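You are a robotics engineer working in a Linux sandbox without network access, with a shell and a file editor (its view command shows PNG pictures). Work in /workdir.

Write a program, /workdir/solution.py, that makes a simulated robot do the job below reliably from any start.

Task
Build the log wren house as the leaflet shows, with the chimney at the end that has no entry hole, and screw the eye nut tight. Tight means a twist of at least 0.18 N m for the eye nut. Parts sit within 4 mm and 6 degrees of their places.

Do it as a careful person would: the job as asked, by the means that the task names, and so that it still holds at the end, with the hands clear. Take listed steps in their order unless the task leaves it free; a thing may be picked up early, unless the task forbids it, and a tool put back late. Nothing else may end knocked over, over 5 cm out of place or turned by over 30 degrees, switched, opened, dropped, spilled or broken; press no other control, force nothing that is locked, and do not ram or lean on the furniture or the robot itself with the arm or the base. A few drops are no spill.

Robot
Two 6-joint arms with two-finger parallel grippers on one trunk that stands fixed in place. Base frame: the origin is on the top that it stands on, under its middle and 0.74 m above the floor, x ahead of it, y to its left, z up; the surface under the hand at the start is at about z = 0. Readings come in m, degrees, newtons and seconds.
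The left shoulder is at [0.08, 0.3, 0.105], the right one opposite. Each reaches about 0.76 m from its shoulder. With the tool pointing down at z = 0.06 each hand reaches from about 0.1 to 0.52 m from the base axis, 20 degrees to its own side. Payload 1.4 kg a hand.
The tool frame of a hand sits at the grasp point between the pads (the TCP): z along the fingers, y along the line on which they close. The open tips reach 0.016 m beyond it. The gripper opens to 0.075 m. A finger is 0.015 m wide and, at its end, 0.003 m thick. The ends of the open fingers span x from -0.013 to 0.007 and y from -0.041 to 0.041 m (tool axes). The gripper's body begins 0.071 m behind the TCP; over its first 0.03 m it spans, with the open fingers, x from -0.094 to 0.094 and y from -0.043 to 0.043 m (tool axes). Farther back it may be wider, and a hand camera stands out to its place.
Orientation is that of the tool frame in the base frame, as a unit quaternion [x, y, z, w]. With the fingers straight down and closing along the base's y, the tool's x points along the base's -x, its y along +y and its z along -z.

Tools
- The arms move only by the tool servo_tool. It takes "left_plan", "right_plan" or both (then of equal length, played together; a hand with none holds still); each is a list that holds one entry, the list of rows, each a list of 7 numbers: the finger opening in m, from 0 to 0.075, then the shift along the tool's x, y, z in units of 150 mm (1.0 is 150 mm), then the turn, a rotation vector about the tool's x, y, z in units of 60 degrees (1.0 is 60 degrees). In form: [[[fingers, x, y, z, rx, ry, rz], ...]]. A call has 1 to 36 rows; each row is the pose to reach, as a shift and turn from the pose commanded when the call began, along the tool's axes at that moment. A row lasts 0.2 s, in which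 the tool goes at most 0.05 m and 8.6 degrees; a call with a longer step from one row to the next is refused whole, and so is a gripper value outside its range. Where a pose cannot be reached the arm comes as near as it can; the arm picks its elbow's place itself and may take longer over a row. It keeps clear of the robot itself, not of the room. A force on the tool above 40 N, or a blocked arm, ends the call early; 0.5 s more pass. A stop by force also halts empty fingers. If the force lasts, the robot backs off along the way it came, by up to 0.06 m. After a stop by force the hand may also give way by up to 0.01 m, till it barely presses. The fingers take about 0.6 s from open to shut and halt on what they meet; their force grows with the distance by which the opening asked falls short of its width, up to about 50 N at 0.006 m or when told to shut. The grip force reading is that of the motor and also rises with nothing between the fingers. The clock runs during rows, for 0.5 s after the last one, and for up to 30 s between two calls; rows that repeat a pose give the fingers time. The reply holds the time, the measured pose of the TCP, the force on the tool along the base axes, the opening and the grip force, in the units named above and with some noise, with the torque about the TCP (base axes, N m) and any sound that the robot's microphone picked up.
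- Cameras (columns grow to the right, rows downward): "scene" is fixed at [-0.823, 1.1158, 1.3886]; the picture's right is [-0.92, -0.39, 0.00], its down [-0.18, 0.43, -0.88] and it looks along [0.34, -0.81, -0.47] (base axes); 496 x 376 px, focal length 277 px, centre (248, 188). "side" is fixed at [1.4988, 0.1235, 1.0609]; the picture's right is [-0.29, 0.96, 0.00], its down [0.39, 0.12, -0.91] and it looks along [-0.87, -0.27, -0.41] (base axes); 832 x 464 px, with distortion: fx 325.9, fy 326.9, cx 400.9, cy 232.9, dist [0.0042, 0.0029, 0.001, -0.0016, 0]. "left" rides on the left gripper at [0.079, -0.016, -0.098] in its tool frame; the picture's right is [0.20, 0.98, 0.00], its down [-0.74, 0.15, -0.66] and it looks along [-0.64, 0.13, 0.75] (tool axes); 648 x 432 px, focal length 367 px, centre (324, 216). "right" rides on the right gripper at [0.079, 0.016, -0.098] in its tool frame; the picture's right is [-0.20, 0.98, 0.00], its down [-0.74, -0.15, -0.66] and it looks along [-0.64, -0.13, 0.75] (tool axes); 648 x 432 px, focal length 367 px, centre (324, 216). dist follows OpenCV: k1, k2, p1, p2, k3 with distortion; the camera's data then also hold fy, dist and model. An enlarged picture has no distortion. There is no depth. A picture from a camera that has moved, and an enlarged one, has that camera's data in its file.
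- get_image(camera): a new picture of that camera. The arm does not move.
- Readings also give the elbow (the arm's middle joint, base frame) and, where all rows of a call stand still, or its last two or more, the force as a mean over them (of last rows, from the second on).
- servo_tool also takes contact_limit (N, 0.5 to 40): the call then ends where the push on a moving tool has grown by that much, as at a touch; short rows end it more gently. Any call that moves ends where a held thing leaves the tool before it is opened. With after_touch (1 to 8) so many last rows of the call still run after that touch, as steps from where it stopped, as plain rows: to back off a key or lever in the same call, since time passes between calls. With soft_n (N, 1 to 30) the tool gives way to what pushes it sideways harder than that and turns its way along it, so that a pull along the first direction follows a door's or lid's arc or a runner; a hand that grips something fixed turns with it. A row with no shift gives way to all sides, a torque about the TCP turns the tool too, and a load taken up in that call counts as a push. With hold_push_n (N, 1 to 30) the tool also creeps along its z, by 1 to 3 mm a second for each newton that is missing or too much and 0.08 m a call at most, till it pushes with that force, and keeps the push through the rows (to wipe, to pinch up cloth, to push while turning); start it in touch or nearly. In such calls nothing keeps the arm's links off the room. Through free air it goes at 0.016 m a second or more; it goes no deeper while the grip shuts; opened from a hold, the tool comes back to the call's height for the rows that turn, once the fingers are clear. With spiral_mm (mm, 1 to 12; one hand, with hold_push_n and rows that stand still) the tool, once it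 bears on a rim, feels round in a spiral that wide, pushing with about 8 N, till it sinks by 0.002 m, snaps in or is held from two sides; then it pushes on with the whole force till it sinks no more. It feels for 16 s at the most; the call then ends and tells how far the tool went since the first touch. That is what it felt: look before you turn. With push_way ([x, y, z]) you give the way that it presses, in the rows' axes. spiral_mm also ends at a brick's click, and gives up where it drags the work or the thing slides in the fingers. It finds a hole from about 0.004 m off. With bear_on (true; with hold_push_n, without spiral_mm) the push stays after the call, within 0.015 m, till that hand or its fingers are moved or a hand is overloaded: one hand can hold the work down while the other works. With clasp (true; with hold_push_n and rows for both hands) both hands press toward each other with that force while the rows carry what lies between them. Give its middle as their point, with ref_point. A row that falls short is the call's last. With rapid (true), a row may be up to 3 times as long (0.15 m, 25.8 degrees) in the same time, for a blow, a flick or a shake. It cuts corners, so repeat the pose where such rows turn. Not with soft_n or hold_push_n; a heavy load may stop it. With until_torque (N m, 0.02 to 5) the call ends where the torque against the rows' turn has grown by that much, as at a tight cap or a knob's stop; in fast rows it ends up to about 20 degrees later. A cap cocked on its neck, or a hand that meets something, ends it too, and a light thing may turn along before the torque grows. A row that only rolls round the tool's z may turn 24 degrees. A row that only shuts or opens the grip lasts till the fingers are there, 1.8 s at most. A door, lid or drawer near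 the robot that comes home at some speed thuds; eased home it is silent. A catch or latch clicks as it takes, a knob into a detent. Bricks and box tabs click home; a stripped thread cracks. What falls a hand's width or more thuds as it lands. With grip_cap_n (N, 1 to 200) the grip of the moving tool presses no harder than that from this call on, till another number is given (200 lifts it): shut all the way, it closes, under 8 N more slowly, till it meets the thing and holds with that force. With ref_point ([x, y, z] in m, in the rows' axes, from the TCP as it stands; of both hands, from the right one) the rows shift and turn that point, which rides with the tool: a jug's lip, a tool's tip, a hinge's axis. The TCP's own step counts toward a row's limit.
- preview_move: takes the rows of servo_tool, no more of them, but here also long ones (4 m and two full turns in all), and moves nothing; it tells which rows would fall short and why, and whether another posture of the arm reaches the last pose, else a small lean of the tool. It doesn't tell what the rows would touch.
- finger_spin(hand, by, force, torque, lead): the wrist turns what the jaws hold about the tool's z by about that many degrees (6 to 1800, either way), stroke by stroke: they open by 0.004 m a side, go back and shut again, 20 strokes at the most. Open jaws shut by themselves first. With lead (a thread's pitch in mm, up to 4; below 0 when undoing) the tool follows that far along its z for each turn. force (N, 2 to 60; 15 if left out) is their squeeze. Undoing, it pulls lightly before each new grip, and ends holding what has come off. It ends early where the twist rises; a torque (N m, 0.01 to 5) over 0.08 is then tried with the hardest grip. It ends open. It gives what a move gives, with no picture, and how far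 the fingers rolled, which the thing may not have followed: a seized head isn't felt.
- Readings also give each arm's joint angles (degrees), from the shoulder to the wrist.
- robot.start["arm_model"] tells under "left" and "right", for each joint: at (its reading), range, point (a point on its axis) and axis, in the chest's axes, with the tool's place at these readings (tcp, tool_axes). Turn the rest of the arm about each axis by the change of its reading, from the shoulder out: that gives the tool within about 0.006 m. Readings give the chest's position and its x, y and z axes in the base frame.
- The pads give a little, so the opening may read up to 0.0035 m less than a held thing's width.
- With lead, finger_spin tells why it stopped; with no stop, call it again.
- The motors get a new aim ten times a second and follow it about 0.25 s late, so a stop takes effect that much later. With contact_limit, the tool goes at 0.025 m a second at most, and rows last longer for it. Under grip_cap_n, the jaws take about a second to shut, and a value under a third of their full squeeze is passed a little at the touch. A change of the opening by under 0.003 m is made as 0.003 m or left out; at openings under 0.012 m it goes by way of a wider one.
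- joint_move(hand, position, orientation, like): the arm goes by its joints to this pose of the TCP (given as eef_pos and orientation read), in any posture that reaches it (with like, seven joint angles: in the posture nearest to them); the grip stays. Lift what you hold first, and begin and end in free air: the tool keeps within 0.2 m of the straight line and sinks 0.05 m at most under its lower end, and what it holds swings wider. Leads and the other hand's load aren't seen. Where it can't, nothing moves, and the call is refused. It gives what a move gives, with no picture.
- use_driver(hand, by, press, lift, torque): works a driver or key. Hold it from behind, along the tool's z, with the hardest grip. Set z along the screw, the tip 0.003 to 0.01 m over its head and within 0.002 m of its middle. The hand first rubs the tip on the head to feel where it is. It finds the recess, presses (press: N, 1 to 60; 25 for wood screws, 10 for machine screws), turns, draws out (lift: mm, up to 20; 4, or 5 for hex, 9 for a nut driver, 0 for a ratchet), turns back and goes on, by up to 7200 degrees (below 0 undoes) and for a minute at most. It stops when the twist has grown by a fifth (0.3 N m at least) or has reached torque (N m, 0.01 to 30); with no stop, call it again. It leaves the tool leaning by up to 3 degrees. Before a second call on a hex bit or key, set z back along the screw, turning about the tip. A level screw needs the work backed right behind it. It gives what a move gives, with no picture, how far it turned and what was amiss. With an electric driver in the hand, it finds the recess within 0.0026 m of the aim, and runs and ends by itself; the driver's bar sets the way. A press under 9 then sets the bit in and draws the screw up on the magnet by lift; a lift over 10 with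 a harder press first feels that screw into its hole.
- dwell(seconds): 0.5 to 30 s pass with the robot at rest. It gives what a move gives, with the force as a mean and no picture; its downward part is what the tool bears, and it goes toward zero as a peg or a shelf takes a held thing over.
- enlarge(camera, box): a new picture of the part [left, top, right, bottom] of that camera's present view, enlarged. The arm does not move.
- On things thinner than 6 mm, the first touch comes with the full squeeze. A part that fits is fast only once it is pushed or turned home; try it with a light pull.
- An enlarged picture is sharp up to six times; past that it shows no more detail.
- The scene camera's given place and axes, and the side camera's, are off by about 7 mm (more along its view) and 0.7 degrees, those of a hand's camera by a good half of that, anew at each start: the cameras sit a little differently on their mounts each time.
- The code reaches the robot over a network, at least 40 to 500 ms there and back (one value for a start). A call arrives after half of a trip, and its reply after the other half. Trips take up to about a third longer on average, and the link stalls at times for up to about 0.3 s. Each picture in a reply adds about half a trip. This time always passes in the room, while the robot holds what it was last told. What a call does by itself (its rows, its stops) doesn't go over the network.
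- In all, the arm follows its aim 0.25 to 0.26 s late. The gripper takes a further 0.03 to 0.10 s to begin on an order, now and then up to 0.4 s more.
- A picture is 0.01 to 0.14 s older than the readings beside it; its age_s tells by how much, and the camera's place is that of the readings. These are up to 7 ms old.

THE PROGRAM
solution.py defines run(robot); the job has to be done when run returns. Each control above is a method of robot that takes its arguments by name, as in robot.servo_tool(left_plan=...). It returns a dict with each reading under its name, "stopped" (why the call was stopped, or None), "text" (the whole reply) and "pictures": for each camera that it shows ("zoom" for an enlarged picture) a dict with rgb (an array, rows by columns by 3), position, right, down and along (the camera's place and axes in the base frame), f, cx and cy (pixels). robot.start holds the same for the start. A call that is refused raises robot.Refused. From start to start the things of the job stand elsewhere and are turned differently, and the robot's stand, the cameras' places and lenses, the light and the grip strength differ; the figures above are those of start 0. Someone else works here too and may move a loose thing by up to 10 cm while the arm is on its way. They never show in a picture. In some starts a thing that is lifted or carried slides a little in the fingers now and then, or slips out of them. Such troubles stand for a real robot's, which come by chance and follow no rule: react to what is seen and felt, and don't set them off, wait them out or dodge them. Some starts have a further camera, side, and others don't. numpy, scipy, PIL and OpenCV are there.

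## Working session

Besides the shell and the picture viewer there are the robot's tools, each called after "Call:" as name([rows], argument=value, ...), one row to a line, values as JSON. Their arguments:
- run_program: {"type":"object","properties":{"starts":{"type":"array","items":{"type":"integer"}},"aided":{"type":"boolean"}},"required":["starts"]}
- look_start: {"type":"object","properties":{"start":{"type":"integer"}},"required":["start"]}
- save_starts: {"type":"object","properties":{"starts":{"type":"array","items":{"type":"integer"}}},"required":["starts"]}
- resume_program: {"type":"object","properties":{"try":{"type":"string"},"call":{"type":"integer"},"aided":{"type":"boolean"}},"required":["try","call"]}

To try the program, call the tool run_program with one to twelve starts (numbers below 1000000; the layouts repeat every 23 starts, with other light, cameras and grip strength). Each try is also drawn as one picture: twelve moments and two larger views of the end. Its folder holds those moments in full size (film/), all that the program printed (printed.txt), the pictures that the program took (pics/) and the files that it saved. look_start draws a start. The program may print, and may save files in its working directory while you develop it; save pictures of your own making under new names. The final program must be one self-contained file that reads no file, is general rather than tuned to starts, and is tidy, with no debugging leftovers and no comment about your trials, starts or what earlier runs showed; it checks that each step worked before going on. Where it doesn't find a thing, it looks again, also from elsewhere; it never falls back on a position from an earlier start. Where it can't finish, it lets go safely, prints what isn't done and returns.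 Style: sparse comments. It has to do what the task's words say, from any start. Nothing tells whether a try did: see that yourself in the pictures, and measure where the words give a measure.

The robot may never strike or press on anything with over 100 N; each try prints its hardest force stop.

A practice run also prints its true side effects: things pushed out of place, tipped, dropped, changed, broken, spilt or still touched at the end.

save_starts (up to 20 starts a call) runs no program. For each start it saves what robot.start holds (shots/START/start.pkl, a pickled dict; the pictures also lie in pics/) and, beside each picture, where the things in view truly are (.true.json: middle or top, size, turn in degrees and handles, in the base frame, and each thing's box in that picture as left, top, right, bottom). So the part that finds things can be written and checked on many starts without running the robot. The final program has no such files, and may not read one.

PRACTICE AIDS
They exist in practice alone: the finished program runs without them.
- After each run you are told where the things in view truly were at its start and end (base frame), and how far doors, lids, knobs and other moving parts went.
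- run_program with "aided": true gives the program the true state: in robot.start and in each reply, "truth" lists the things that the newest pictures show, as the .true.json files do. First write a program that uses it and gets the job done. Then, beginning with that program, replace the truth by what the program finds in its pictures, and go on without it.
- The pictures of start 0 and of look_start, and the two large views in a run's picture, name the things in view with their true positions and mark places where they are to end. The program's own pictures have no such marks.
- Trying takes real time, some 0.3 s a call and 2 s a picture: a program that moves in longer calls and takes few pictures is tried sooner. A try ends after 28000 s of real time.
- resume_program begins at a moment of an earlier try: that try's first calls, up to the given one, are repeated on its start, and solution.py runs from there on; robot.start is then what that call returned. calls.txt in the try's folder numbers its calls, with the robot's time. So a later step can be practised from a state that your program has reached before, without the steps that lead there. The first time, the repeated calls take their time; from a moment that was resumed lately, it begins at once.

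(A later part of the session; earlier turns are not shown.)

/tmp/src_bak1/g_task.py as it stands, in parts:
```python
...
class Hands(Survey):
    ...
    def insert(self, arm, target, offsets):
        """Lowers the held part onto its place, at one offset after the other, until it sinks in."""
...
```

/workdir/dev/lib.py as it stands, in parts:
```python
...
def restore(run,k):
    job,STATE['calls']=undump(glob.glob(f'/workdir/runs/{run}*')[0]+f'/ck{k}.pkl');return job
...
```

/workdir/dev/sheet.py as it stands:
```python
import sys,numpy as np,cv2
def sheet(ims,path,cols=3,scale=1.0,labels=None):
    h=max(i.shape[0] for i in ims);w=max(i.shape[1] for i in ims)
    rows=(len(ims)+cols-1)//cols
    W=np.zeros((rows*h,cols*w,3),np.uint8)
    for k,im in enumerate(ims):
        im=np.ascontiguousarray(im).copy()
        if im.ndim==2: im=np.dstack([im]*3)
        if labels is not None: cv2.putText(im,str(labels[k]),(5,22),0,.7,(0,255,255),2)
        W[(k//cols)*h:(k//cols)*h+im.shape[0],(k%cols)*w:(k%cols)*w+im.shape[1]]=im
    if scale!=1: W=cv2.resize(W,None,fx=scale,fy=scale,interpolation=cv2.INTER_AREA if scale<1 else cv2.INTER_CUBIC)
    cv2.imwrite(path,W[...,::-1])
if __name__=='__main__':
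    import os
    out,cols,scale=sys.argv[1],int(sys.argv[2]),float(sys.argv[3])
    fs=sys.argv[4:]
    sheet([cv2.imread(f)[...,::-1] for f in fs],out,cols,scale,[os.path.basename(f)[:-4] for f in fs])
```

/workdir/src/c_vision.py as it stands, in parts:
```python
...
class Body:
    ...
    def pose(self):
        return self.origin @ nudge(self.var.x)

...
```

```bash
cd /workdir; cat dev/lib.py dev/mech.py dev/fake.py dev/sum.py dev/show.py dev/ed.py; cat dev/nut2.py dev/nut3.py
```

```text
import os
os.environ['OMP_NUM_THREADS']=os.environ['OPENBLAS_NUM_THREADS']='1'
import glob,pickle,sys,time,copy,traceback
STATE=dict(calls=0,fits=0,log=None,clock=0,save=False)
def fmt(a):
    return ' '.join(f'{x:.2f}' if isinstance(x,(float,np.floating)) or (isinstance(x,np.ndarray) and x.ndim==0) else str(x) for x in a)
def say(*a):
    t=f"[{STATE['calls']} {STATE['clock']:.0f}s] "+fmt(a)
    if STATE['log']:print(t,file=STATE['log'],flush=True)
    else:print(t)
def note(what,*a):
    if what=='call':
        STATE['calls']+=1;STATE['clock']=a[2].get('clock',STATE['clock']);STATE['reply']=a[2] if 'clock' in a[2] else STATE.get('reply')
        if 'truth' in a[2]:STATE['truth']=a[2]['truth']
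        if a[2].get('stopped'):say('STOPPED',a[0],a[2]['stopped'])
        for l in a[2].get('text','').split('\n'):
            if l and not l.startswith(('clock','left_','right_','chest','head pan','left joints','right joints','stops so far','stopped in row')) and 'clock' in a[2]:say('  TEXT',l[:200])
    elif what=='log':
        if not str(a[0]).startswith(('  guess','   settle','sight','fingers')) or STATE['calls']>45:say(*a)
    elif what=='plan':
        job,b,arm,k,aim=a;G=HOLDS[b.kind].reaches[k];T=aim() if callable(aim) else aim;job.robot.shut=HOLDS[b.kind].widths[k]-.001
        say('PLAN' if callable(aim) else 'DETOUR',len(job.built),b.kind,b.pose[:3,3],arm.name,G[:3,3]*1e3,'lean',math.acos(-G[2,2])/DEG,'roll',math.asin(G[2,1])/DEG,T[:3,3]*1e3,arm.model.joints(T@HOLDS[b.kind].grasps[k])/DEG)
    elif what=='views':
        if STATE['save']:dump(a,'survey.pkl')
    elif what=='measure':
        rig,views,loose,marks,scores=a;STATE['fits']+=1;k=STATE['calls']
        say(' fit',*[f"{b.kind} {scores[b]:.2f} d={b.var.x[:3]*1e3} {b.var.x[3:]/DEG}" for b in loose[:2]],'|'+' '.join(f'{scores[b]:.2f}' for b in loose[2:]),*([f'marks {np.mean([scores[b] for b in marks]):.2f}']+[f'{views[0].stances[v.side].slack.x/DEG}' for v in views[:2]] if marks else []))
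        if STATE['save']:
            W=[]
            for v in views:
                w=copy.copy(v);w.rgb=cv2.imencode('.jpg',v.rgb,[cv2.IMWRITE_JPEG_QUALITY,96])[1];W.append(w)
            dump((W,loose,marks,rig.bodies),f'fit{k}.pkl')
for _f in sorted(glob.glob('/workdir/src/*.py')):
    exec(compile(open(_f).read(),_f,'exec'))
sys.path.insert(0,'/workdir/dev')
from sheet import sheet
np.set_printoptions(precision=2,suppress=True,linewidth=200)
class P(pickle.Pickler):
    def persistent_id(s,o):
        if isinstance(o,Shape):return next(k for k,v in SHAPES.items() if v is o)
        if o is STATE.get('robot',s) or type(o).__name__=='Fake':return 'robot'
        if getattr(o,'__name__','')=='<lambda>':return 'robot'
class U(pickle.Unpickler):
    def persistent_load(s,k):return STATE.get('robot') if k=='robot' else SHAPES[k]
def dump(o,f):
    with open(f,'wb') as h:P(h).dump(o)
def undump(f):return U(open(f,'rb')).load()
def loadfit(run,k):
    W,loose,marks,bodies=undump(glob.glob(f'/workdir/runs/{run}*')[0]+f'/fit{k}.pkl')
    for w in W:w.rgb=cv2.imdecode(w.rgb,1)
    return W,loose,marks,bodies
def begin(robot):STATE.update(robot=robot,log=open('log.txt','w'),save=True)
def checkpoint(job):dump((job,STATE['calls']),f"ck{STATE['calls']}.pkl");say('CHECKPOINT cpu',time.process_time())
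def restore(run,k):
    job,STATE['calls']=undump(glob.glob(f'/workdir/runs/{run}*')[0]+f'/ck{k}.pkl');return job
def draw(view,bodies,others=(),up=1,edges=None):
    im=cv2.resize(view.rgb,None,fx=up,fy=up,interpolation=cv2.INTER_CUBIC) if up!=1 else view.rgb.copy()
    bl=Blockers(view,[*bodies,*others])
    for b in bodies:
        e=Edges(view,b,bl,1.2*MM,limit=2000)
        if not e.count: continue
        a=e.agreement()
        for p,k in zip((e.uv+.5)*up-.5,a):
            cv2.circle(im,tuple(np.round(p*16).astype(int).tolist()),12,(0,255,0) if k>.3 else (0,120,255),-1,cv2.LINE_AA,4)
    return im
def readq(side,r):
    a=np.delete(r[('left','right')[side<0]+'_joint angles'],2)*DEG
    return np.array([-side*a[0],a[1],a[2],a[3],side*(a[4]-math.pi/2),-side*a[5]])
def known1(job):
    for s,x in pickle.load(open('/workdir/dev/cal1f.pkl','rb')).items():job.arms[s].model.var.x=x
    job.bodies=[Body(k,p) for k,p in pickle.load(open('/workdir/dev/scene1.pkl','rb'))[0]]
    job.fixtures.append(Body('leaflet',flat(.6028,.055,-3.7*DEG)))
from lib import *
def build(job,n):
    fails=0
    while len(job.built)<n:
        try:job.advance()
        except Setback as e:
            say('SETBACK',e);fails+=1
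            if fails>4 or any(a.held for a in job.arms.values()) or 'not where' not in str(e):raise
            continue
        if STATE['save']:checkpoint(job)
def dry(s):
    from fake import Fake
    job=Hands(Fake());j,V=undump(f'/tmp/boot{s}.pkl')
    for k in job.arms:job.arms[k].model=j.arms[k].model
    job.bodies,job.base,job.cleats,job.table=j.bodies,j.base,j.cleats,j.table
    job.fixtures+=[Body("easel", b.pose) for b in job.bodies if b.kind == "leaflet"];job.tell_gables(V)
    job.measure=lambda v,l,*a,**k:{b:1 for b in l};job.review=lambda v:(None,{b:1 for b in job.bodies});job.misfit=lambda *a:0
    return job
if __name__=='__main__':
    for s in sys.argv[1:]:
        job=dry(s);build(job,18);say('cpu',time.process_time());dump(job,f'/tmp/dry{s}.pkl')
from lib import *
class Fake:
    """Kinematic stand-in for dry runs."""
    class Refused(Exception):pass
    def __init__(s):
        s.T={1:frame(DOWN,(.4,.297,.13)),-1:frame(DOWN,(.4,-.297,.13))};s.w={1:.075,-1:.075};s.t=0;s.start=s.reply();s.job=None
    def reply(s):
        r=dict(clock=s.t,stopped=None,text='')
        for k,n in((1,'left'),(-1,'right')):
            q=inverse(k,s.T[k])/DEG
            r.update({n+'_joint angles':np.insert(q*(-k,1,1,1,k,-k)+(0,0,0,0,90,0),2,0),n+'_eef_pos':s.T[k][:3,3],n+'_orientation':Rotation.from_matrix(s.T[k][:3,:3]).as_quat(),n+'_grip_width':s.w[k],n+'_ft_torque':[0,0,0]})
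        return r
    def servo_tool(s,**kw):
        for k,n in((1,'left'),(-1,'right')):
            if n+'_plan' in kw:
                T0=s.T[k];rows=kw[n+'_plan'][0];assert len(rows)<=36
                for r in rows:
                    T=T0@frame(rot(np.array(r[4:])*60*DEG),np.array(r[1:4])*.15);d,a=gap(T,s.T[k]);assert d<.05 and a<8.6*DEG,(d,a/DEG);s.T[k]=T
                    s.w[k]=r[0] if r[0]>0 else getattr(s,'shut',.02)
                s.t+=.2*len(rows)+.8
        return s.reply()
    def joint_move(s,hand,position,orientation,like):
        s.T[1 if hand=='left' else -1]=frame(Rotation.from_quat(orientation).as_matrix(),position);s.t+=1;return s.reply()
    def get_image(s,camera):return dict(pictures={camera:dict(rgb=np.zeros((432,648,3),np.uint8),f=366.9,cx=324,cy=216)})
    def enlarge(s,camera,box):return dict(pictures=dict(zoom=dict(rgb=np.zeros((432,648,3),np.uint8),f=366.9,cx=324,cy=216)))
    def dwell(s,seconds):s.t+=seconds;return s.reply()
import sys,re,glob
import numpy as np
for d in sorted(glob.glob(f'/workdir/runs/{sys.argv[1]}*')):
    print('==',d[14:]);L=open(d+'/log.txt').read().split('\n');reh=pk=0;on=False;last=''
    for l in L:
        on=on or 'CHECKPOINT' in l
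        if not on:
            if re.search('Traceback|Error|Setback',l):print(l[:170])
            continue
        if 'rehearse' in l:reh+=1
        elif 'peck' in l:pk+=1
        elif ' PLAN ' in l:last=re.sub(r' +',' ',l);reh=pk=0;last=' '.join(last.split(' ')[3:5])+(' L' if 'left' in l else ' R')
        elif 'PLACED' in l:print(f"{last} r{reh}p{pk} {l.split()[5]}{l.split()[0]}]",end='; ')
        elif re.search('SETBACK|LOST|STOPPED|DETOUR|TEXT|Error|NUT',l):print('\n  ',l[:170])
    print('\n  end',[l for l in L if l.startswith('[')][-1][:14])
from lib import *
run=sys.argv[1];ims=[];lab=[];raw='raw' in sys.argv
for k in sys.argv[2:]:
    if not k.isdigit():continue
    W,loose,marks,bodies=loadfit(run,k)
    for w in W[:4]:
        ims.append(w.rgb if raw else draw(w,[*loose,*marks],[b for b in bodies if b not in loose and b not in marks]));lab.append(k)
sheet(ims,'/workdir/v/a.png',3 if len(ims)>4 else 2,1 if len(ims)>4 else 1.3,lab)
def sub(f,a,b):
    f='/workdir/src/'+f if '/' not in f else f
    s=open(f).read();assert s.count(a)==1,(f,s.count(a),a);open(f,'w').write(s.replace(a,b))
def between(f,a,b,new):
    f='/workdir/src/'+f if '/' not in f else f
    s=open(f).read();i=s.index(a);j=s.index(b,i) if b else len(s);open(f,'w').write(s[:i]+new+s[j:])
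from nut1 import *
def fork(job,arm,nut,rolls,lean,lift=0):
    top=put(nut.pose,EZ*39.9*MM)+EZ*lift;top[:2]=job.stud.pose[:2,3]
    out=math.atan2(top[1]-.3*arm.side,top[0]-.06)
    leans=np.arange(0,36,.25)*DEG
    T=shift(top)@flat(0,0,out)@frame(about(1,-leans)@DOWN)@flat(0,0,np.reshape(rolls,(-1,1)))@shift(3*MM,0,-3*MM)
    i=(leeway(arm.side,arm.model.joints(T))>2*DEG).argmax(1)
    if lean==0:say('leans',leans[i]/DEG)
    T=T[np.arange(len(i)),i]
    return (T if np.ndim(rolls) else T[0]),out
def truth():
    for t in STATE.get('truth') or []:
        if 'nut' in str(t.get('name',t)):say('TRUTH',t)
def see(job,arm,nut):
    other,stances=job.arms[-arm.side],job.stances()
    pts=put(nut.pose,box(45,45,(-15,55))*MM)
    views=[job.shoot(arm,stances,pts),job.shoot(other,stances,pts)];truth()
    nut.loosen([1,1,2],[2,2,8])
    job.measure(views,[nut],job.marks(),(4,2.2,1.2))
    say('NUT seen',nut.pose[:3,3]*1e3,'axis',nut.pose[:2,2]/DEG,'yaw',yaw_of(nut.pose)/DEG)
def st(arm,tag):
    r=STATE['reply']
    say('NUT',tag,'F',np.array(r[arm.name+'_ft_force']),'M',np.array(r[arm.name+'_ft_torque']),'w',arm.opening*1e3,r[arm.name+'_grip_force'],'q6',arm.q[5]/DEG,(arm.q-arm.goal)/DEG)
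def experiment(job,strokes=16):
    nut=[b for b in job.bodies if b.kind=='nut'][0];arm=job.arms[-1]
    job.stud.set(flat(*job.built[16].pose[:2,3],0,.18))
    rolls=np.arange(-108,109,6)*DEG
    for lean in np.arange(0,40,1)*DEG:
        T,out=fork(job,arm,nut,rolls,lean);lw=leeway(arm.side,arm.model.joints(T))
        if lw.min()>1*DEG:break
    lean=1
    for n in range(strokes):
        r0=wrap(out-yaw_of(nut.pose)+18*DEG,math.pi)-18*DEG
        T=fork(job,arm,nut,r0,lean)[0]
        if n==0:
            job.go(arm,fork(job,arm,nut,r0,lean,.022)[0]);job.grip(arm,.046);job.watch(arm,nut,False);see(job,arm,nut)
            job.stud.set(flat(*nut.pose[:2,3],0,.18))
            job.line(arm,fork(job,arm,nut,r0,lean)[0],step=8*MM,hold=1)
        else:
            job.play(arm,arm.joints(fork(job,arm,nut,np.linspace(end,r0,int(abs(end-r0)/(7.5*DEG))+2),lean)[0]),hold=1)
        st(arm,f'start{n} {r0/DEG:.0f}')
        job.grip(arm,.012,hold=2);st(arm,'closed')
        end=108*DEG;tight=False
        try:
            for a,b in ((r0,(r0+end)/2),((r0+end)/2,end)):
                job.play(arm,arm.joints(fork(job,arm,nut,np.linspace(a,b,int((b-a)/(6*DEG))+2),lean)[0]),hold=1,until_torque=.2);st(arm,'turned')
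        except Setback as e:
            st(arm,'STOP');tight=True
            T=arm.pose();end=wrap(out-yaw_of(T)+math.pi);say('end',end/DEG)
        nut.set(flat(*nut.pose[:2,3],out-end+15*DEG,nut.pose[2,3]))
        see(job,arm,nut)
        if tight:job.call('dwell',seconds=.5);st(arm,'dwell')
        job.grip(arm,.046,hold=1)
        if tight:
            see(job,arm,nut);STATE['tight']=STATE.get('tight',0)+1
            if STATE['tight']>1:break
        checkpoint(job)
    job.line(arm,fork(job,arm,nut,end,lean,.022)[0]);see(job,arm,nut);checkpoint(job)
if __name__=='__main__':
    from fake import Fake
    STATE['robot']=F=Fake();job=restore('029_start2',681)
    for a in job.arms.values():F.T[a.side]=forward(a.side,a.aim)[0]
    job.measure=lambda v,l,*a,**k:{b:1 for b in l};job.review=lambda v:(None,{b:1 for b in job.bodies})
    checkpoint=lambda j:0
    F0=F.reply
    F.reply=lambda:{**F0(),'left_ft_force':[0,0,0],'right_ft_force':[0,0,0],'right_grip_force':0}
    experiment(job,2)
from nut2 import *
RING=Hold(0,25,pinches(6.2,[(0,0,26.45)],(-60,-50,-40,40,50,60),depth=3))
def choose(job,nut):
    best=[]
    steps=flat(0,0,-np.arange(0,150,5)*DEG)
    for arm in job.arms.values():
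        for G,c in zip(RING.grasps,RING.costs):
            cost=job.rate(arm,nut,nut.pose@steps@G,RING.rise*EZ,.024)
            n=np.argmin(np.r_[np.isfinite(cost),False]);best.append((n-c,n,arm,G))
    say('runs',[b[1]*5 for b in best])
    return max(best,key=lambda b:b[0])[1:]
def experiment(job,strokes=7):
    nut=[b for b in job.bodies if b.kind=='nut'][0];arm=job.arms[-1]
    job.line(arm,fork(job,arm,nut,108*DEG,1,.022)[0])
    total=0
    for s in range(strokes):
        nut.set(flat(*nut.pose[:2,3],yaw_of(nut.pose),nut.pose[2,3]))
        n,arm,G=choose(job,nut);say('NUT stroke',arm.name,n*5,'lean',math.acos(-G[2,2])/DEG,G[2,0])
        job.go(arm,shift(0,0,.025)@nut.pose@G);job.grip(arm,.024);job.watch(arm,nut);see(job,arm,nut)
        P=flat(*nut.pose[:2,3],yaw_of(nut.pose),nut.pose[2,3])
        job.line(arm,P@G,step=6*MM,hold=1);st(arm,'at')
        job.grip(arm,0.,hold=1);st(arm,'shut');H=inv(P)@arm.pose();y0=yaw_of(P);done=False
        for a in np.arange(10,n*5-4,10)*DEG:
            job.line(arm,P@flat(0,0,-a)@G,step=8*MM,hold=1)
            turned=-wrap(yaw_of(arm.pose()@inv(H))-y0)
            r=STATE['reply'];M=np.array(r[arm.name+'_ft_torque']);F=np.array(r[arm.name+'_ft_force'])
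            say('NUT',f'{a/DEG:.0f} lag {(a-turned)/DEG:.1f} total {(total+turned)/DEG:.0f}','M',M,'axis M',M[2]+np.cross((arm.pose()[:3,3]-P[:3,3]),F)[2],'F',F,'w',arm.opening*1e3,r[arm.name+'_grip_force'])
            if abs(M[2])>1.0 or 'crack' in r['text']:done=True;break
        total+=turned;nut.set(P@flat(0,0,-turned));see(job,arm,nut)
        job.line(arm,arm.pose(),hold=1);job.grip(arm,.024,hold=1);job.line(arm,shift(0,0,.025)@nut.pose@G,step=8*MM,hold=1);see(job,arm,nut);checkpoint(job)
        if done:break
if __name__=='__main__':
    from fake import Fake
    STATE['robot']=F=Fake();job=restore('031_start2',785);F.shut=.006
    for a in job.arms.values():F.T[a.side]=forward(a.side,a.aim)[0]
    job.measure=lambda v,l,*a,**k:{b:1 for b in l};job.review=lambda v:(None,{b:1 for b in job.bodies})
    checkpoint=lambda j:0
    F0=F.reply
    F.reply=lambda:{**F0(),'left_ft_force':[0,0,0],'right_ft_force':[0,0,0],'right_grip_force':0,'left_grip_force':0}
    experiment(job,5)
```

```bash
cd /workdir; ls runs/032_start2 runs/027_start10 | head -60; grep -v " fit " runs/032_start2/log.txt | cut -c1-190 | head -70; cat runs/032_start2/printed.txt | head
```

```text
runs/027_start10:
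calls.txt
ck113.pkl
ck142.pkl
ck172.pkl
ck202.pkl
ck239.pkl
ck264.pkl
ck291.pkl
ck339.pkl
ck372.pkl
ck407.pkl
ck438.pkl
ck463.pkl
ck52.pkl
ck85.pkl
film
film.png
fit104.pkl
fit109.pkl
fit113.pkl
fit118.pkl
fit121.pkl
fit127.pkl
fit133.pkl
fit138.pkl
fit142.pkl
fit145.pkl
fit151.pkl
fit160.pkl
fit168.pkl
fit172.pkl
fit175.pkl
fit181.pkl
fit190.pkl
fit198.pkl
fit202.pkl
fit207.pkl
fit213.pkl
fit220.pkl
fit224.pkl
fit227.pkl
fit235.pkl
fit239.pkl
fit243.pkl
fit249.pkl
fit255.pkl
fit260.pkl
fit264.pkl
fit267.pkl
fit273.pkl
fit282.pkl
fit287.pkl
fit291.pkl
fit294.pkl
fit300.pkl
fit309.pkl
fit313.pkl
fit316.pkl
fit324.pkl
[786 1354s] runs [np.int64(80), np.int64(80), np.int64(70), np.int64(0), np.int64(0), np.int64(0), np.int64(0), np.int64(0), np.int64(0), np.int64(0), np.int64(0), np.int64(0), np.int64(0), 
[786 1354s] NUT stroke left 80 lean 50.00 -0.77
[796 1372s] TRUTH {'name': 'eye nut', 'centre': [0.336, -0.024, 0.192], 'size': [0.035, 0.02, 0.044], 'yaw': 138.0, 'tilt': 0, 'foot_top_z': [0.169, 0.214]}
[796 1372s] NUT seen [335.7  -24.38 169.75] axis [-0.12 -0.22] yaw -41.03
[797 1374s] NUT at F [ 1.8 -3.8  2.1] M [ 0.04  0.08 -0.1 ] w 24.50 0.00 q6 -7.91 [-0.14 -0.04  0.17  0.16  0.22 -0.1 ]
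[798 1376s] NUT shut F [ 1.4 -1.   0.3] M [ 0.04  0.04 -0.08] w 5.30 54.00 q6 -8.01 [-0.1  -0.04  0.18  0.1   0.17 -0.2 ]
[799 1377s] NUT 10 lag 0.4 total 10 M [-0.13  0.03  0.14] axis M 0.14 F [ 2.1 -1.9 -0.1] w 5.30 54.10
[800 1378s] NUT 20 lag 0.7 total 19 M [0.05 0.16 0.16] axis M 0.17 F [-1.3  0.7  1.1] w 5.30 54.10
[801 1380s] NUT 30 lag 0.6 total 29 M [0.19 0.19 0.13] axis M 0.12 F [ 2.6 -2.   5. ] w 5.30 54.10
[802 1381s] NUT 40 lag 0.9 total 39 M [0.01 0.06 0.15] axis M 0.18 F [-3.6  2.2 -0.3] w 5.30 53.80
[803 1382s] NUT 50 lag 0.9 total 49 M [-0.03  0.13  0.19] axis M 0.22 F [-3.8  2.6  1.2] w 5.30 53.50
[804 1384s] NUT 60 lag 0.9 total 59 M [0.08 0.13 0.17] axis M 0.21 F [-4.3  0.6  0.5] w 5.30 54.00
[805 1385s] NUT 70 lag 0.9 total 69 M [-0.04  0.08  0.13] axis M 0.17 F [-4.7  1.2  0.4] w 5.30 54.00
[807 1385s] TRUTH {'name': 'eye nut', 'centre': [0.336, -0.024, 0.191], 'size': [0.035, 0.02, 0.044], 'yaw': 71.0, 'tilt': 0, 'foot_top_z': [0.169, 0.213]}
[807 1385s] NUT seen [335.58 -24.37 169.74] axis [-0.36 -0.52] yaw -109.67
[812 1390s] TRUTH {'name': 'eye nut', 'centre': [0.336, -0.024, 0.191], 'size': [0.035, 0.02, 0.044], 'yaw': 71.0, 'tilt': 0, 'foot_top_z': [0.169, 0.213]}
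[812 1390s] NUT seen [335.49 -24.51 169.73] axis [-0.51 -0.31] yaw -109.65
[812 1390s] CHECKPOINT cpu 2.88
[812 1390s] runs [np.int64(10), np.int64(10), np.int64(5), np.int64(0), np.int64(0), np.int64(0), np.int64(0), np.int64(0), np.int64(0), np.int64(10), np.int64(15), np.int64(15), np.int64(0)
[812 1390s] NUT stroke right 95 lean 50.00 -0.77
[822 1409s] TRUTH {'name': 'eye nut', 'centre': [0.336, -0.024, 0.191], 'size': [0.035, 0.02, 0.044], 'yaw': 71.0, 'tilt': 0, 'foot_top_z': [0.169, 0.213]}
[822 1409s] NUT seen [335.41 -24.3  169.75] axis [-0.23 -0.07] yaw -110.98
[823 1411s] NUT at F [3.4 1.2 3.3] M [-0.04  0.06  0.06] w 24.40 0.10 q6 -22.50 [ 0.24  0.29 -0.51  0.65 -0.29 -0.11]
[824 1412s] NUT shut F [4.5 1.5 2. ] M [-0.14 -0.01  0.06] w 5.50 53.80 q6 -22.50 [ 0.12  0.18 -0.36  0.47 -0.37 -0.12]
[825 1414s] NUT 10 lag 0.9 total 78 M [ 0.04 -0.13  0.2 ] axis M 0.21 F [ 0.8 -0.4  1.1] w 5.50 53.80
[826 1415s] NUT 20 lag 1.0 total 88 M [-0.08 -0.1   0.22] axis M 0.23 F [3.4 1.6 2.3] w 5.50 54.20
[827 1416s] NUT 30 lag 1.2 total 98 M [-0.23  0.    0.2 ] axis M 0.20 F [ 1.4  0.6 -0.4] w 5.50 53.80
[828 1418s] NUT 40 lag 1.3 total 108 M [-0.1  -0.07  0.25] axis M 0.27 F [-0.1 -2.4  0.9] w 5.50 53.70
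[829 1419s] NUT 50 lag 1.4 total 118 M [-0.1  -0.01  0.26] axis M 0.28 F [ 0.5 -1.9 -0.5] w 5.50 53.50
[830 1420s] NUT 60 lag 1.6 total 127 M [-0.12  0.01  0.32] axis M 0.36 F [-0.9 -4.6 -1.4] w 5.50 53.80
[831 1422s] NUT 70 lag 1.5 total 138 M [-0.12  0.06  0.33] axis M 0.36 F [-0.5 -4.  -0.6] w 5.50 54.10
[832 1423s] NUT 80 lag 3.1 total 146 M [-0.12  0.25  0.38] axis M 0.42 F [ 0.2 -4.1 -0.7] w 5.50 54.10
[833 1424s]   TEXT right hand out of reach, approached as far as the arm can: row 2 (row 2: the arm would meet the other arm; short by 0.002 m and 7.0 degrees)
[833 1424s] Traceback (most recent call last):
  File "solution.py", line 6, in run
    job=restore('031_start2',785);experiment(job)
                                  ~~~~~~~~~~^^^^^
  File "/workdir/dev/nut3.py", line 24, in experiment
    job.line(arm,P@flat(0,0,-a)@G,step=8*MM,hold=1)
    ~~~~~~~~^^^^^^^^^^^^^^^^^^^^^^^^^^^^^^^^^^^^^^^
  File "/workdir/src/e_motion.py", line 178, in line
    self.play(arm, self.track(arm, poses, step), **options)
    ~~~~~~~~~^^^^^^^^^^^^^^^^^^^^^^^^^^^^^^^^^^^^^^^^^^^^^^
  File "/workdir/src/e_motion.py", line 150, in play
    raise Setback(reply["stopped"] or "the arm fell short")
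lib.Setback: the arm fell short
```

View /workdir/start0/pics/000_side.png

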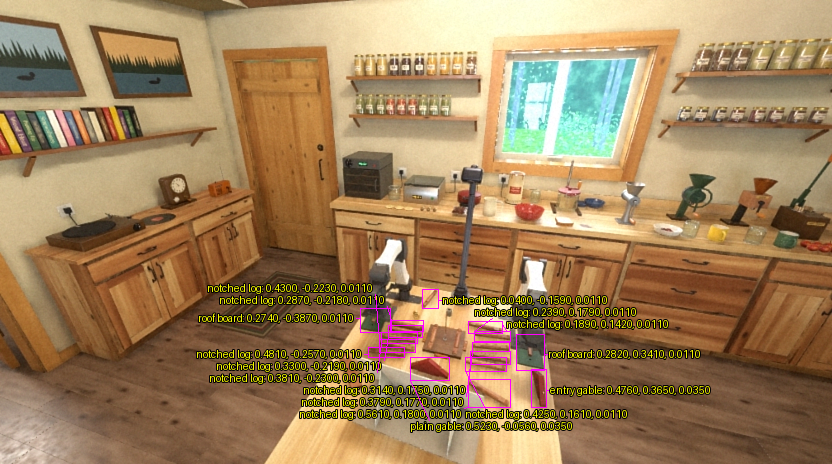

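```bash
cd /workdir; python dev/sum.py 027; python dev/sum.py 026; for r in 027_start1 027_start10 027_start7; do echo == $r; grep -v " fit " runs/$r/log.txt | tail -32 | grep -v "^ " | cut -c1-230 | tail -8; done
```

```text
== 027_start1
0 log R r2p1 0.73[77]; 1 log L r3p1 0.75[106]; 2 log R r1p1 0.74[132]; 3 log L r2p1 0.80[159]; 4 log R r3p1 0.80[187]; 
   [198 384s] STOPPED servo_tool stopped in row 6 (left hand): the held thing left the tool; the commanded pose is now the measured one

   [198 384s] SETBACK stopped in row 6 (left hand): the held thing left the tool; the commanded pose is now the measured one

  end [198 384s] Tra
== 027_start10
0 log L r4p2 0.72[85]; 
   [91 203s] LOST log [ 168.52 -230.35   10.88]
1 log R r2p1 0.72[113]; 2 log L r2p1 0.73[142]; 3 log R r5p1 0.76[172]; 4 log L r5p1 0.67[202]; 5 log R r6p2 0.74[239]; 6 log R r2p1 0.71[264]; 7 log L r2p1 0.69[291]; 8 log R r11p3 0.65[339]; 9 log L r8p1 0.71[372]; 10 log R r6p2 0.71[407]; 11 log R r6p1 0.68[438]; 12 plain R r4p1 0.82[463]; 
   [476 922s] STOPPED servo_tool stopped in row 17 (left hand): the held thing left the tool; the commanded pose is now the measured one

   [476 922s]   TEXT heard: thud

   [476 922s] SETBACK stopped in row 17 (left hand): the held thing left the tool; the commanded pose is now the measured one

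  end [476 922s] Tra
== 027_start2

   [56 125s] LOST log [208.59 133.03  10.66]

   [56 125s] SETBACK it is not where it was
0 log R r2p1 0.71[86]; 1 log R r2p1 0.70[109]; 2 log L r4p1 0.70[138]; 3 log R r5p1 0.71[168]; 4 log L r9p3 0.70[214]; 5 log R r5p1 0.64[244]; 6 log L r1p1 0.76[270]; 7 log R r1p1 0.72[296]; 8 log L r3p1 0.63[324]; 9 log L r1p1 0.70[348]; 10 log L r10p2 0.74[385]; 11 log R r10p2 0.64[424]; 12 plain L r1p1 0.85[450]; 13 entry L r3p1 0.79[476]; 14 roof L r2p1 0.77[502]; 15 roof R r1p1 0.71[527]; 
   [527 836s] DETOUR 16 ridge [ 0.64 -0.33 -0.  ] right [58.    5.95 35.1 ] lean 42.00 roll 0.00 [ 509.08 -244.14    0.  ] [ 20.26  43.7   68.26  52.56 -41.07  65.72]
16 ridge R r3p2 0.79[580]; 16 ridge R r3p2 0.79[584]; 16 ridge R r3p2 0.80[588]; 
   [590 929s] SETBACK it does not sit

  end [590 929s] Tra
== 027_start7
0 log R r1p1 0.70[76]; 1 log R r1p1 0.77[100]; 2 log L r12p3 0.76[149]; 3 log R r12p3 0.68[198]; 3 log R r12p3 0.67[202]; 3 log R r12p3 0.65[206]; 
   [208 348s] SETBACK it does not sit

  end [208 348s] Tra
== 026_start0
0 log L r0p1 0.73[77]; 1 log L r0p1 0.72[101]; 2 log L r0p1 0.74[125]; 3 log R r0p1 0.77[151]; 
   [154 268s] LOST log [239.33 179.75  11.06]

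   [154 268s] SETBACK it is not where it was
4 log L r0p2 0.65[193]; 
   [193 315s] SETBACK it does not sit

   [198 330s] LOST log [279.78 -25.64  54.38]

   [198 330s] SETBACK it is not where it was

   [278 472s] STOPPED servo_tool stopped in row 5 (right hand): the force on the tool passed its limit at 44 N (the readings are from after the stop); the commanded pose is 

   [278 472s]   TEXT stops so far: 1, the hardest at 44 N

   [278 472s]   TEXT stopped in row 5 (right hand): the force on the tool passed its limit at 44 N (the readings are from after the stop); the commanded pose is now the meas

   [278 472s] SETBACK stopped in row 5 (right hand): the force on the tool passed its limit at 44 N (the readings are from after the stop); the commanded pose is now the mea

  end [278 472s] Tra
== 026_start13
0 log L r0p1 0.67[77]; 1 log L r0p1 0.77[101]; 2 log L r0p1 0.79[123]; 
   [128 226s] LOST log [177.13 176.13  10.79]

   [128 226s] SETBACK it is not where it was
3 log L r0p2 0.78[167]; 4 log L r0p1 0.72[189]; 5 log L r0p1 0.63[213]; 6 log R r0p2 0.74[247]; 
   [250 421s] LOST plain [549.46   0.3   -0.47]

   [365 569s] SETBACK it would not go in

  end [365 569s] Tra
== 026_start2

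   [56 125s] LOST log [518.4   15.34  10.86]

   [56 125s] SETBACK it is not where it was

  end [56 125s] Trac
== 026_start4
0 log L r0p1 0.81[77]; 1 log L r0p1 0.75[101]; 2 log L r0p2 0.80[133]; 3 log L r0p2 0.76[165]; 
   [170 299s] LOST log [106.72 135.5   10.67]

   [170 299s] SETBACK it is not where it was

   [171 300s]   TEXT right hand out of reach, approached as far as the arm can: row 3 (row 3: the arm would meet the other arm; short by 0.004 m and 0.0 degrees)
4 log R r0p1 0.78[200]; 5 log L r0p2 0.81[232]; 6 log R r0p2 0.78[266]; 7 log R r0p1 0.74[292]; 8 log R r0p1 0.77[314]; 9 log R r0p1 0.73[336]; 
   [338 562s] STOPPED servo_tool stopped in row 13 (right hand): the force on the tool passed its limit at 50 N (the readings are from after the stop); the commanded pose is

   [338 562s]   TEXT stops so far: 1, the hardest at 50 N

   [338 562s]   TEXT stopped in row 13 (right hand): the force on the tool passed its limit at 50 N (the readings are from after the stop); the commanded pose is now the mea

   [338 562s] SETBACK stopped in row 13 (right hand): the force on the tool passed its limit at 50 N (the readings are from after the stop); the commanded pose is now the me

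   [339 563s]   TEXT stops so far: 1, the hardest at 50 N

   [340 564s]   TEXT stops so far: 1, the hardest at 50 N

   [341 568s]   TEXT stops so far: 1, the hardest at 50 N

   [343 569s]   TEXT stops so far: 1, the hardest at 50 N

   [344 572s]   TEXT stops so far: 1, the hardest at 50 N

   [346 573s]   TEXT stops so far: 1, the hardest at 50 N

   [347 575s]   TEXT stops so far: 1, the hardest at 50 N

   [349 576s]   TEXT stops so far: 1, the hardest at 50 N

   [350 578s]   TEXT stops so far: 1, the hardest at 50 N

   [351 580s]   TEXT stops so far: 1, the hardest at 50 N

   [352 581s]   TEXT stops so far: 1, the hardest at 50 N

   [353 583s]   TEXT stops so far: 1, the hardest at 50 N

   [355 585s]   TEXT stops so far: 1, the hardest at 50 N

   [356 590s]   TEXT stops so far: 1, the hardest at 50 N

   [357 591s]   TEXT stops so far: 1, the hardest at 50 N

   [358 594s]   TEXT stops so far: 1, the hardest at 50 N

   [361 596s]   TEXT stops so far: 1, the hardest at 50 N

   [362 598s]   TEXT stops so far: 1, the hardest at 50 N

   [363 600s]   TEXT stops so far: 1, the hardest at 50 N

   [364 603s]   TEXT stops so far: 1, the hardest at 50 N

   [367 605s]   TEXT stops so far: 1, the hardest at 50 N

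   [368 607s]   TEXT stops so far: 1, the hardest at 50 N

   [369 609s]   TEXT stops so far: 1, the hardest at 50 N

   [370 612s]   TEXT stops so far: 1, the hardest at 50 N

   [373 614s]   TEXT stops so far: 1, the hardest at 50 N

   [374 616s]   TEXT stops so far: 1, the hardest at 50 N

   [375 618s]   TEXT stops so far: 1, the hardest at 50 N

   [376 621s]   TEXT stops so far: 1, the hardest at 50 N

   [379 624s]   TEXT stops so far: 1, the hardest at 50 N

   [380 625s]   TEXT stops so far: 1, the hardest at 50 N

   [381 627s]   TEXT stops so far: 1, the hardest at 50 N

   [382 630s]   TEXT stops so far: 1, the hardest at 50 N

   [385 633s]   TEXT stops so far: 1, the hardest at 50 N

   [386 634s]   TEXT stops so far: 1, the hardest at 50 N

   [387 637s]   TEXT stops so far: 1, the hardest at 50 N

   [388 639s]   TEXT stops so far: 1, the hardest at 50 N

   [391 642s]   TEXT stops so far: 1, the hardest at 50 N

   [392 643s]   TEXT stops so far: 1, the hardest at 50 N

   [393 646s]   TEXT stops so far: 1, the hardest at 50 N

   [394 647s]   TEXT right hand out of reach, approached as far as the arm can: row 6 (row 6: joint 4 at its end (1 is at the shoulder); short by 0.005 m and 0.0 degrees)

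   [394 647s]   TEXT stops so far: 1, the hardest at 50 N

   [397 650s]   TEXT stops so far: 1, the hardest at 50 N

   [398 651s]   TEXT stops so far: 1, the hardest at 50 N

   [399 654s]   TEXT stops so far: 1, the hardest at 50 N

   [400 655s]   TEXT right hand out of reach, approached as far as the arm can: row 2 (row 2: joint 4 at its end (1 is at the shoulder); short by 0.007 m and 1.0 degrees)

   [400 655s]   TEXT stops so far: 1, the hardest at 50 N

   [403 657s]   TEXT stops so far: 1, the hardest at 50 N

   [404 659s]   TEXT stops so far: 1, the hardest at 50 N

   [405 661s]   TEXT stops so far: 1, the hardest at 50 N

   [408 665s]   TEXT stops so far: 1, the hardest at 50 N

   [411 667s]   TEXT stops so far: 1, the hardest at 50 N

   [412 669s]   TEXT stops so far: 1, the hardest at 50 N

   [413 671s]   TEXT stops so far: 1, the hardest at 50 N

   [416 674s]   TEXT right hand out of reach, approached as far as the arm can: row 6 (row 6: joint 4 at its end (1 is at the shoulder); short by 0.003 m and 4.0 degrees)

   [416 674s]   TEXT stops so far: 1, the hardest at 50 N

   [419 676s]   TEXT stops so far: 1, the hardest at 50 N

   [420 678s]   TEXT stops so far: 1, the hardest at 50 N

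   [421 681s]   TEXT stops so far: 1, the hardest at 50 N

   [424 684s]   TEXT stops so far: 1, the hardest at 50 N

   [427 687s]   TEXT stops so far: 1, the hardest at 50 N

   [428 689s]   TEXT stops so far: 1, the hardest at 50 N

   [429 691s]   TEXT stops so far: 1, the hardest at 50 N

   [431 691s] SETBACK a straight move is out of reach

  end [431 691s] Tra
== 027_start1
[187 356s] cost 2.80
[187 356s] PLAN 5 log [0.32 0.23 0.01] left [11.  0.  7.] lean 0.00 roll 0.00 [388.15  23.91  50.49] [-43.73  39.97  65.    72.43  -0.93  43.64]
[197 382s] grip log 20.20 [ 0.97  0.31 -0.18]
[198 384s] STOPPED servo_tool stopped in row 6 (left hand): the held thing left the tool; the commanded pose is now the measured one
[198 384s] SETBACK stopped in row 6 (left hand): the held thing left the tool; the commanded pose is now the measured one
[198 384s] Traceback (most recent call last):
lib.Setback: stopped in row 6 (left hand): the held thing left the tool; the commanded pose is now the measured one

== 027_start10
[463 894s] PLAN 13 entry [ 0.61  0.26 -0.  ] left [-2.4   0.   56.65] lean 28.00 roll 0.00 [277.78 -24.44  84.41] [-53.51  10.58  89.48  53.19 -18.12  34.79]
[470 907s] grip entry 20.20 [-0.44 -0.49 -0.54]
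[476 922s] STOPPED servo_tool stopped in row 17 (left hand): the held thing left the tool; the commanded pose is now the measured one
[476 922s]   TEXT heard: thud
[476 922s] SETBACK stopped in row 17 (left hand): the held thing left the tool; the commanded pose is now the measured one
[476 922s] Traceback (most recent call last):
lib.Setback: stopped in row 17 (left hand): the held thing left the tool; the commanded pose is now the measured one

== 027_start7
[202 341s] PLACED log 2 0.67 [334.78 -79.41  42.03]
[202 341s]   misfit [ 0.44 -1.56  2.82  0.46  0.2   2.89] [ 2.33  0.02 -0.92]
[206 344s] PLACED log 2 0.65 [334.78 -79.4   42.  ]
[206 344s]   misfit [ 0.38 -1.48  2.8   0.4   0.17  2.83] [ 3.22 -0.01 -0.86]
[208 348s] SETBACK it does not sit
[208 348s] Traceback (most recent call last):
lib.Setback: it does not sit
```

View /workdir/runs/027_start10/film.png

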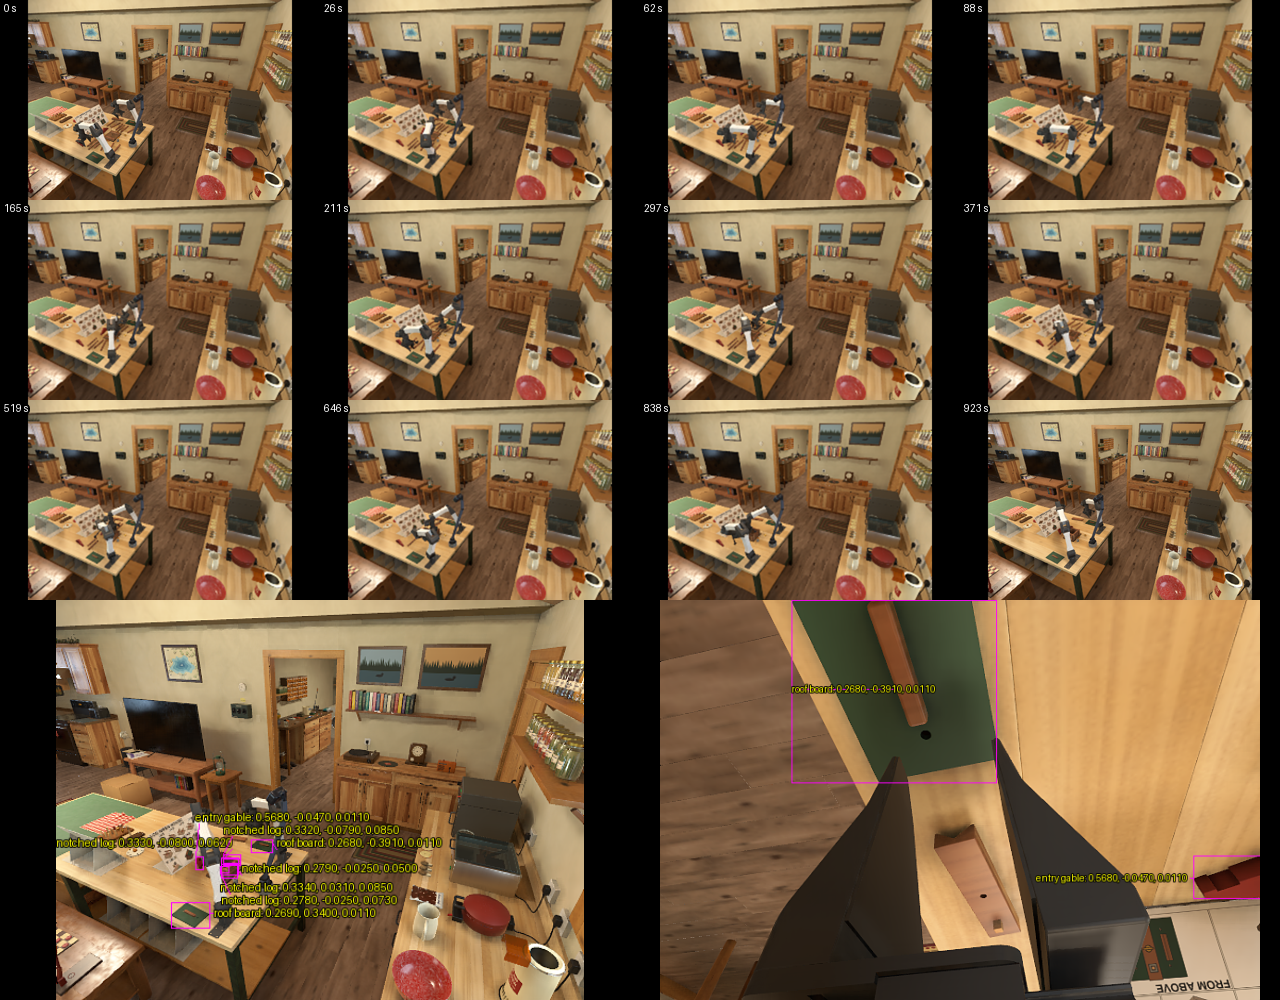

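```bash
cd /workdir; tail -3 runs/027_start1/calls.txt | cut -c1-300; tail -2 runs/027_start10/calls.txt | cut -c1-300; for r in 027_start2 027_start10; do grep -A1 " grip " runs/$r/log.txt | grep " fit " | awk '{printf "%s %s; ",$4,$5}'; echo; done; cat > /tmp/a.py <<'E'
import sys;sys.path.insert(0,'/workdir/dev')
from lib import *
for run,k in (('029_start2',681),('031_start2',785)):
    job=restore(run,k)
    print(job.base.pose[:3,3]*1e3,job.built[16].pose[:3,3]*1e3,job.stud.pose[:3,3]*1e3,[b.pose[:3,3]*1e3 for b in job.bodies if b.kind=='nut'])
E
python /tmp/a.py; grep "NUT" runs/031_start2/log.txt | grep -v TRUTH | cut -c1-150 | tail -22
```

```text
196 380.8 s servo_tool
197 382.1 s servo_tool
198 384.2 s servo_tool
475 918.2 s joint_move
476 922.5 s servo_tool
log 0.83; log 0.85; log 0.73; log 0.76; log 0.76; log 0.80; log 0.68; log 0.81; log 0.71; log 0.64; log 0.76; log 0.80; plain 0.83; entry 0.80; roof 0.80; roof 0.82; ridge 0.82; ridge 0.74; 
log 0.79; log 0.77; log 0.75; log 0.77; log 0.76; log 0.84; log 0.80; log 0.75; log 0.81; log 0.74; log 0.76; log 0.82; plain 0.83; entry 0.84; 
[333.61 -23.39   0.  ] [336.59 -26.1  150.36] [335.85 -23.82 179.86] [array([334.  , -26.41, 174.64])]
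[333.61 -23.39   0.  ] [336.82 -24.72 150.72] [335.36 -25.17 180.  ] [array([335.61, -24.05, 169.96])]
[780 1341s] NUT closed F [3.3 3.7 2.4] M [-0.03 -0.05 -0.05] w 12.20 0.10 q6 -85.83 [ 0.01 -0.05  0.63 -0.24 -1.06  0.13]
[781 1346s] NUT turned F [1.9 3.  3. ] M [ 0.02 -0.05  0.04] w 11.80 1.20 q6 5.99 [-0.13 -0.35  0.84 -0.36 -0.03 -0.7 ]
[782 1350s] NUT turned F [5.  2.9 1.9] M [ 0.05 -0.03  0.12] w 12.00 3.10 q6 100.00 [-0.13  0.27 -0.27  0.14 -0.49 -1.02]
[784 1350s] NUT seen [335.61 -24.05 169.96] axis [ 0.52 -0.45] yaw -41.12
[787 1360s] NUT start12 -94 F [3.6 3.5 3.5] M [-0.01 -0.05 -0.06] w 46.10 0.00 q6 -87.91 [-0.18 -0.42  0.96 -0.52 -0.96  0.45]
[788 1361s] NUT closed F [-0.2 -1.4 -2.2] M [ 0.03 -0.09 -0.04] w 12.00 0.00 q6 -88.47 [-0.21 -0.36  0.8  -0.32 -0.88 -0.11]
[789 1368s] NUT turned F [-4.3 -5.1 -0.1] M [ 0.01 -0.08  0.15] w 13.20 6.00 q6 4.54 [ 0.08  0.22 -0.6   1.13 -0.47 -1.09]
[790 1376s] NUT turned F [ 4.9 -0.3  3.4] M [ 0.09 -0.11  0.15] w 12.90 9.00 q6 99.61 [-0.41 -0.13  0.07 -0.57 -2.31 -1.45]
[792 1376s] NUT seen [335.17 -24.48 169.9 ] axis [0.82 0.91] yaw -44.55
[795 1385s] NUT start13 -91 F [2.  0.6 1.3] M [ 0.03 -0.1  -0.05] w 45.50 0.10 q6 -84.14 [-0.18 -0.02 -0.09 -1.12 -1.25  0.72]
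[796 1386s] NUT closed F [1.8 0.8 2.9] M [ 0.06 -0.04  0.25] w 14.80 18.90 q6 -85.99 [ 0.05  0.    0.13  0.14 -1.18 -1.13]
[797 1390s] NUT STOP F [1.7 1.1 1. ] M [ 0.04 -0.07 -0.08] w 11.60 0.30 q6 -27.64 [0. 0. 0. 0. 0. 0.]
[799 1390s] NUT seen [335.2  -23.72 170.19] axis [-0.8  -2.32] yaw 85.66
[800 1392s] NUT dwell F [1.  1.2 1.5] M [ 0.07  0.   -0.03] w 11.50 0.00 q6 -27.78 [ 0.    0.01  0.    0.03 -0.04 -0.13]
[803 1393s] NUT seen [335.14 -23.57 170.1 ] axis [-0.2  -2.97] yaw 87.01
[804 1395s] NUT start14 -42 F [3.7 5.  3.8] M [-0.03  0.03 -0.03] w 45.50 0.10 q6 -39.15 [-0.09  0.33 -0.07  0.06 -0.33 -0.23]
[805 1397s] NUT closed F [1.7 0.9 5. ] M [-0.04 -0.03  0.07] w 12.60 5.40 q6 -40.39 [-0.14  0.06 -0.2   1.64 -1.84 -1.47]
[806 1399s] NUT STOP F [-0.2 -0.4 -0.1] M [ 0.03  0.01 -0.03] w 11.60 0.40 q6 -11.11 [0. 0. 0. 0. 0. 0.]
[808 1399s] NUT seen [335.07 -24.14 170.12] axis [-0.56  0.83] yaw 80.53
[809 1401s] NUT dwell F [-0.7 -1.6 -0.9] M [ 0.04 -0.05 -0.02] w 11.60 0.10 q6 -11.11 [-0.01  0.01 -0.03  0.04 -0.   -0.  ]
[812 1402s] NUT seen [335.06 -24.37 170.03] axis [-1.05  1.47] yaw 85.46
[815 1404s] NUT seen [335.   -24.19 170.14] axis [-0.48  0.29] yaw 87.48
```

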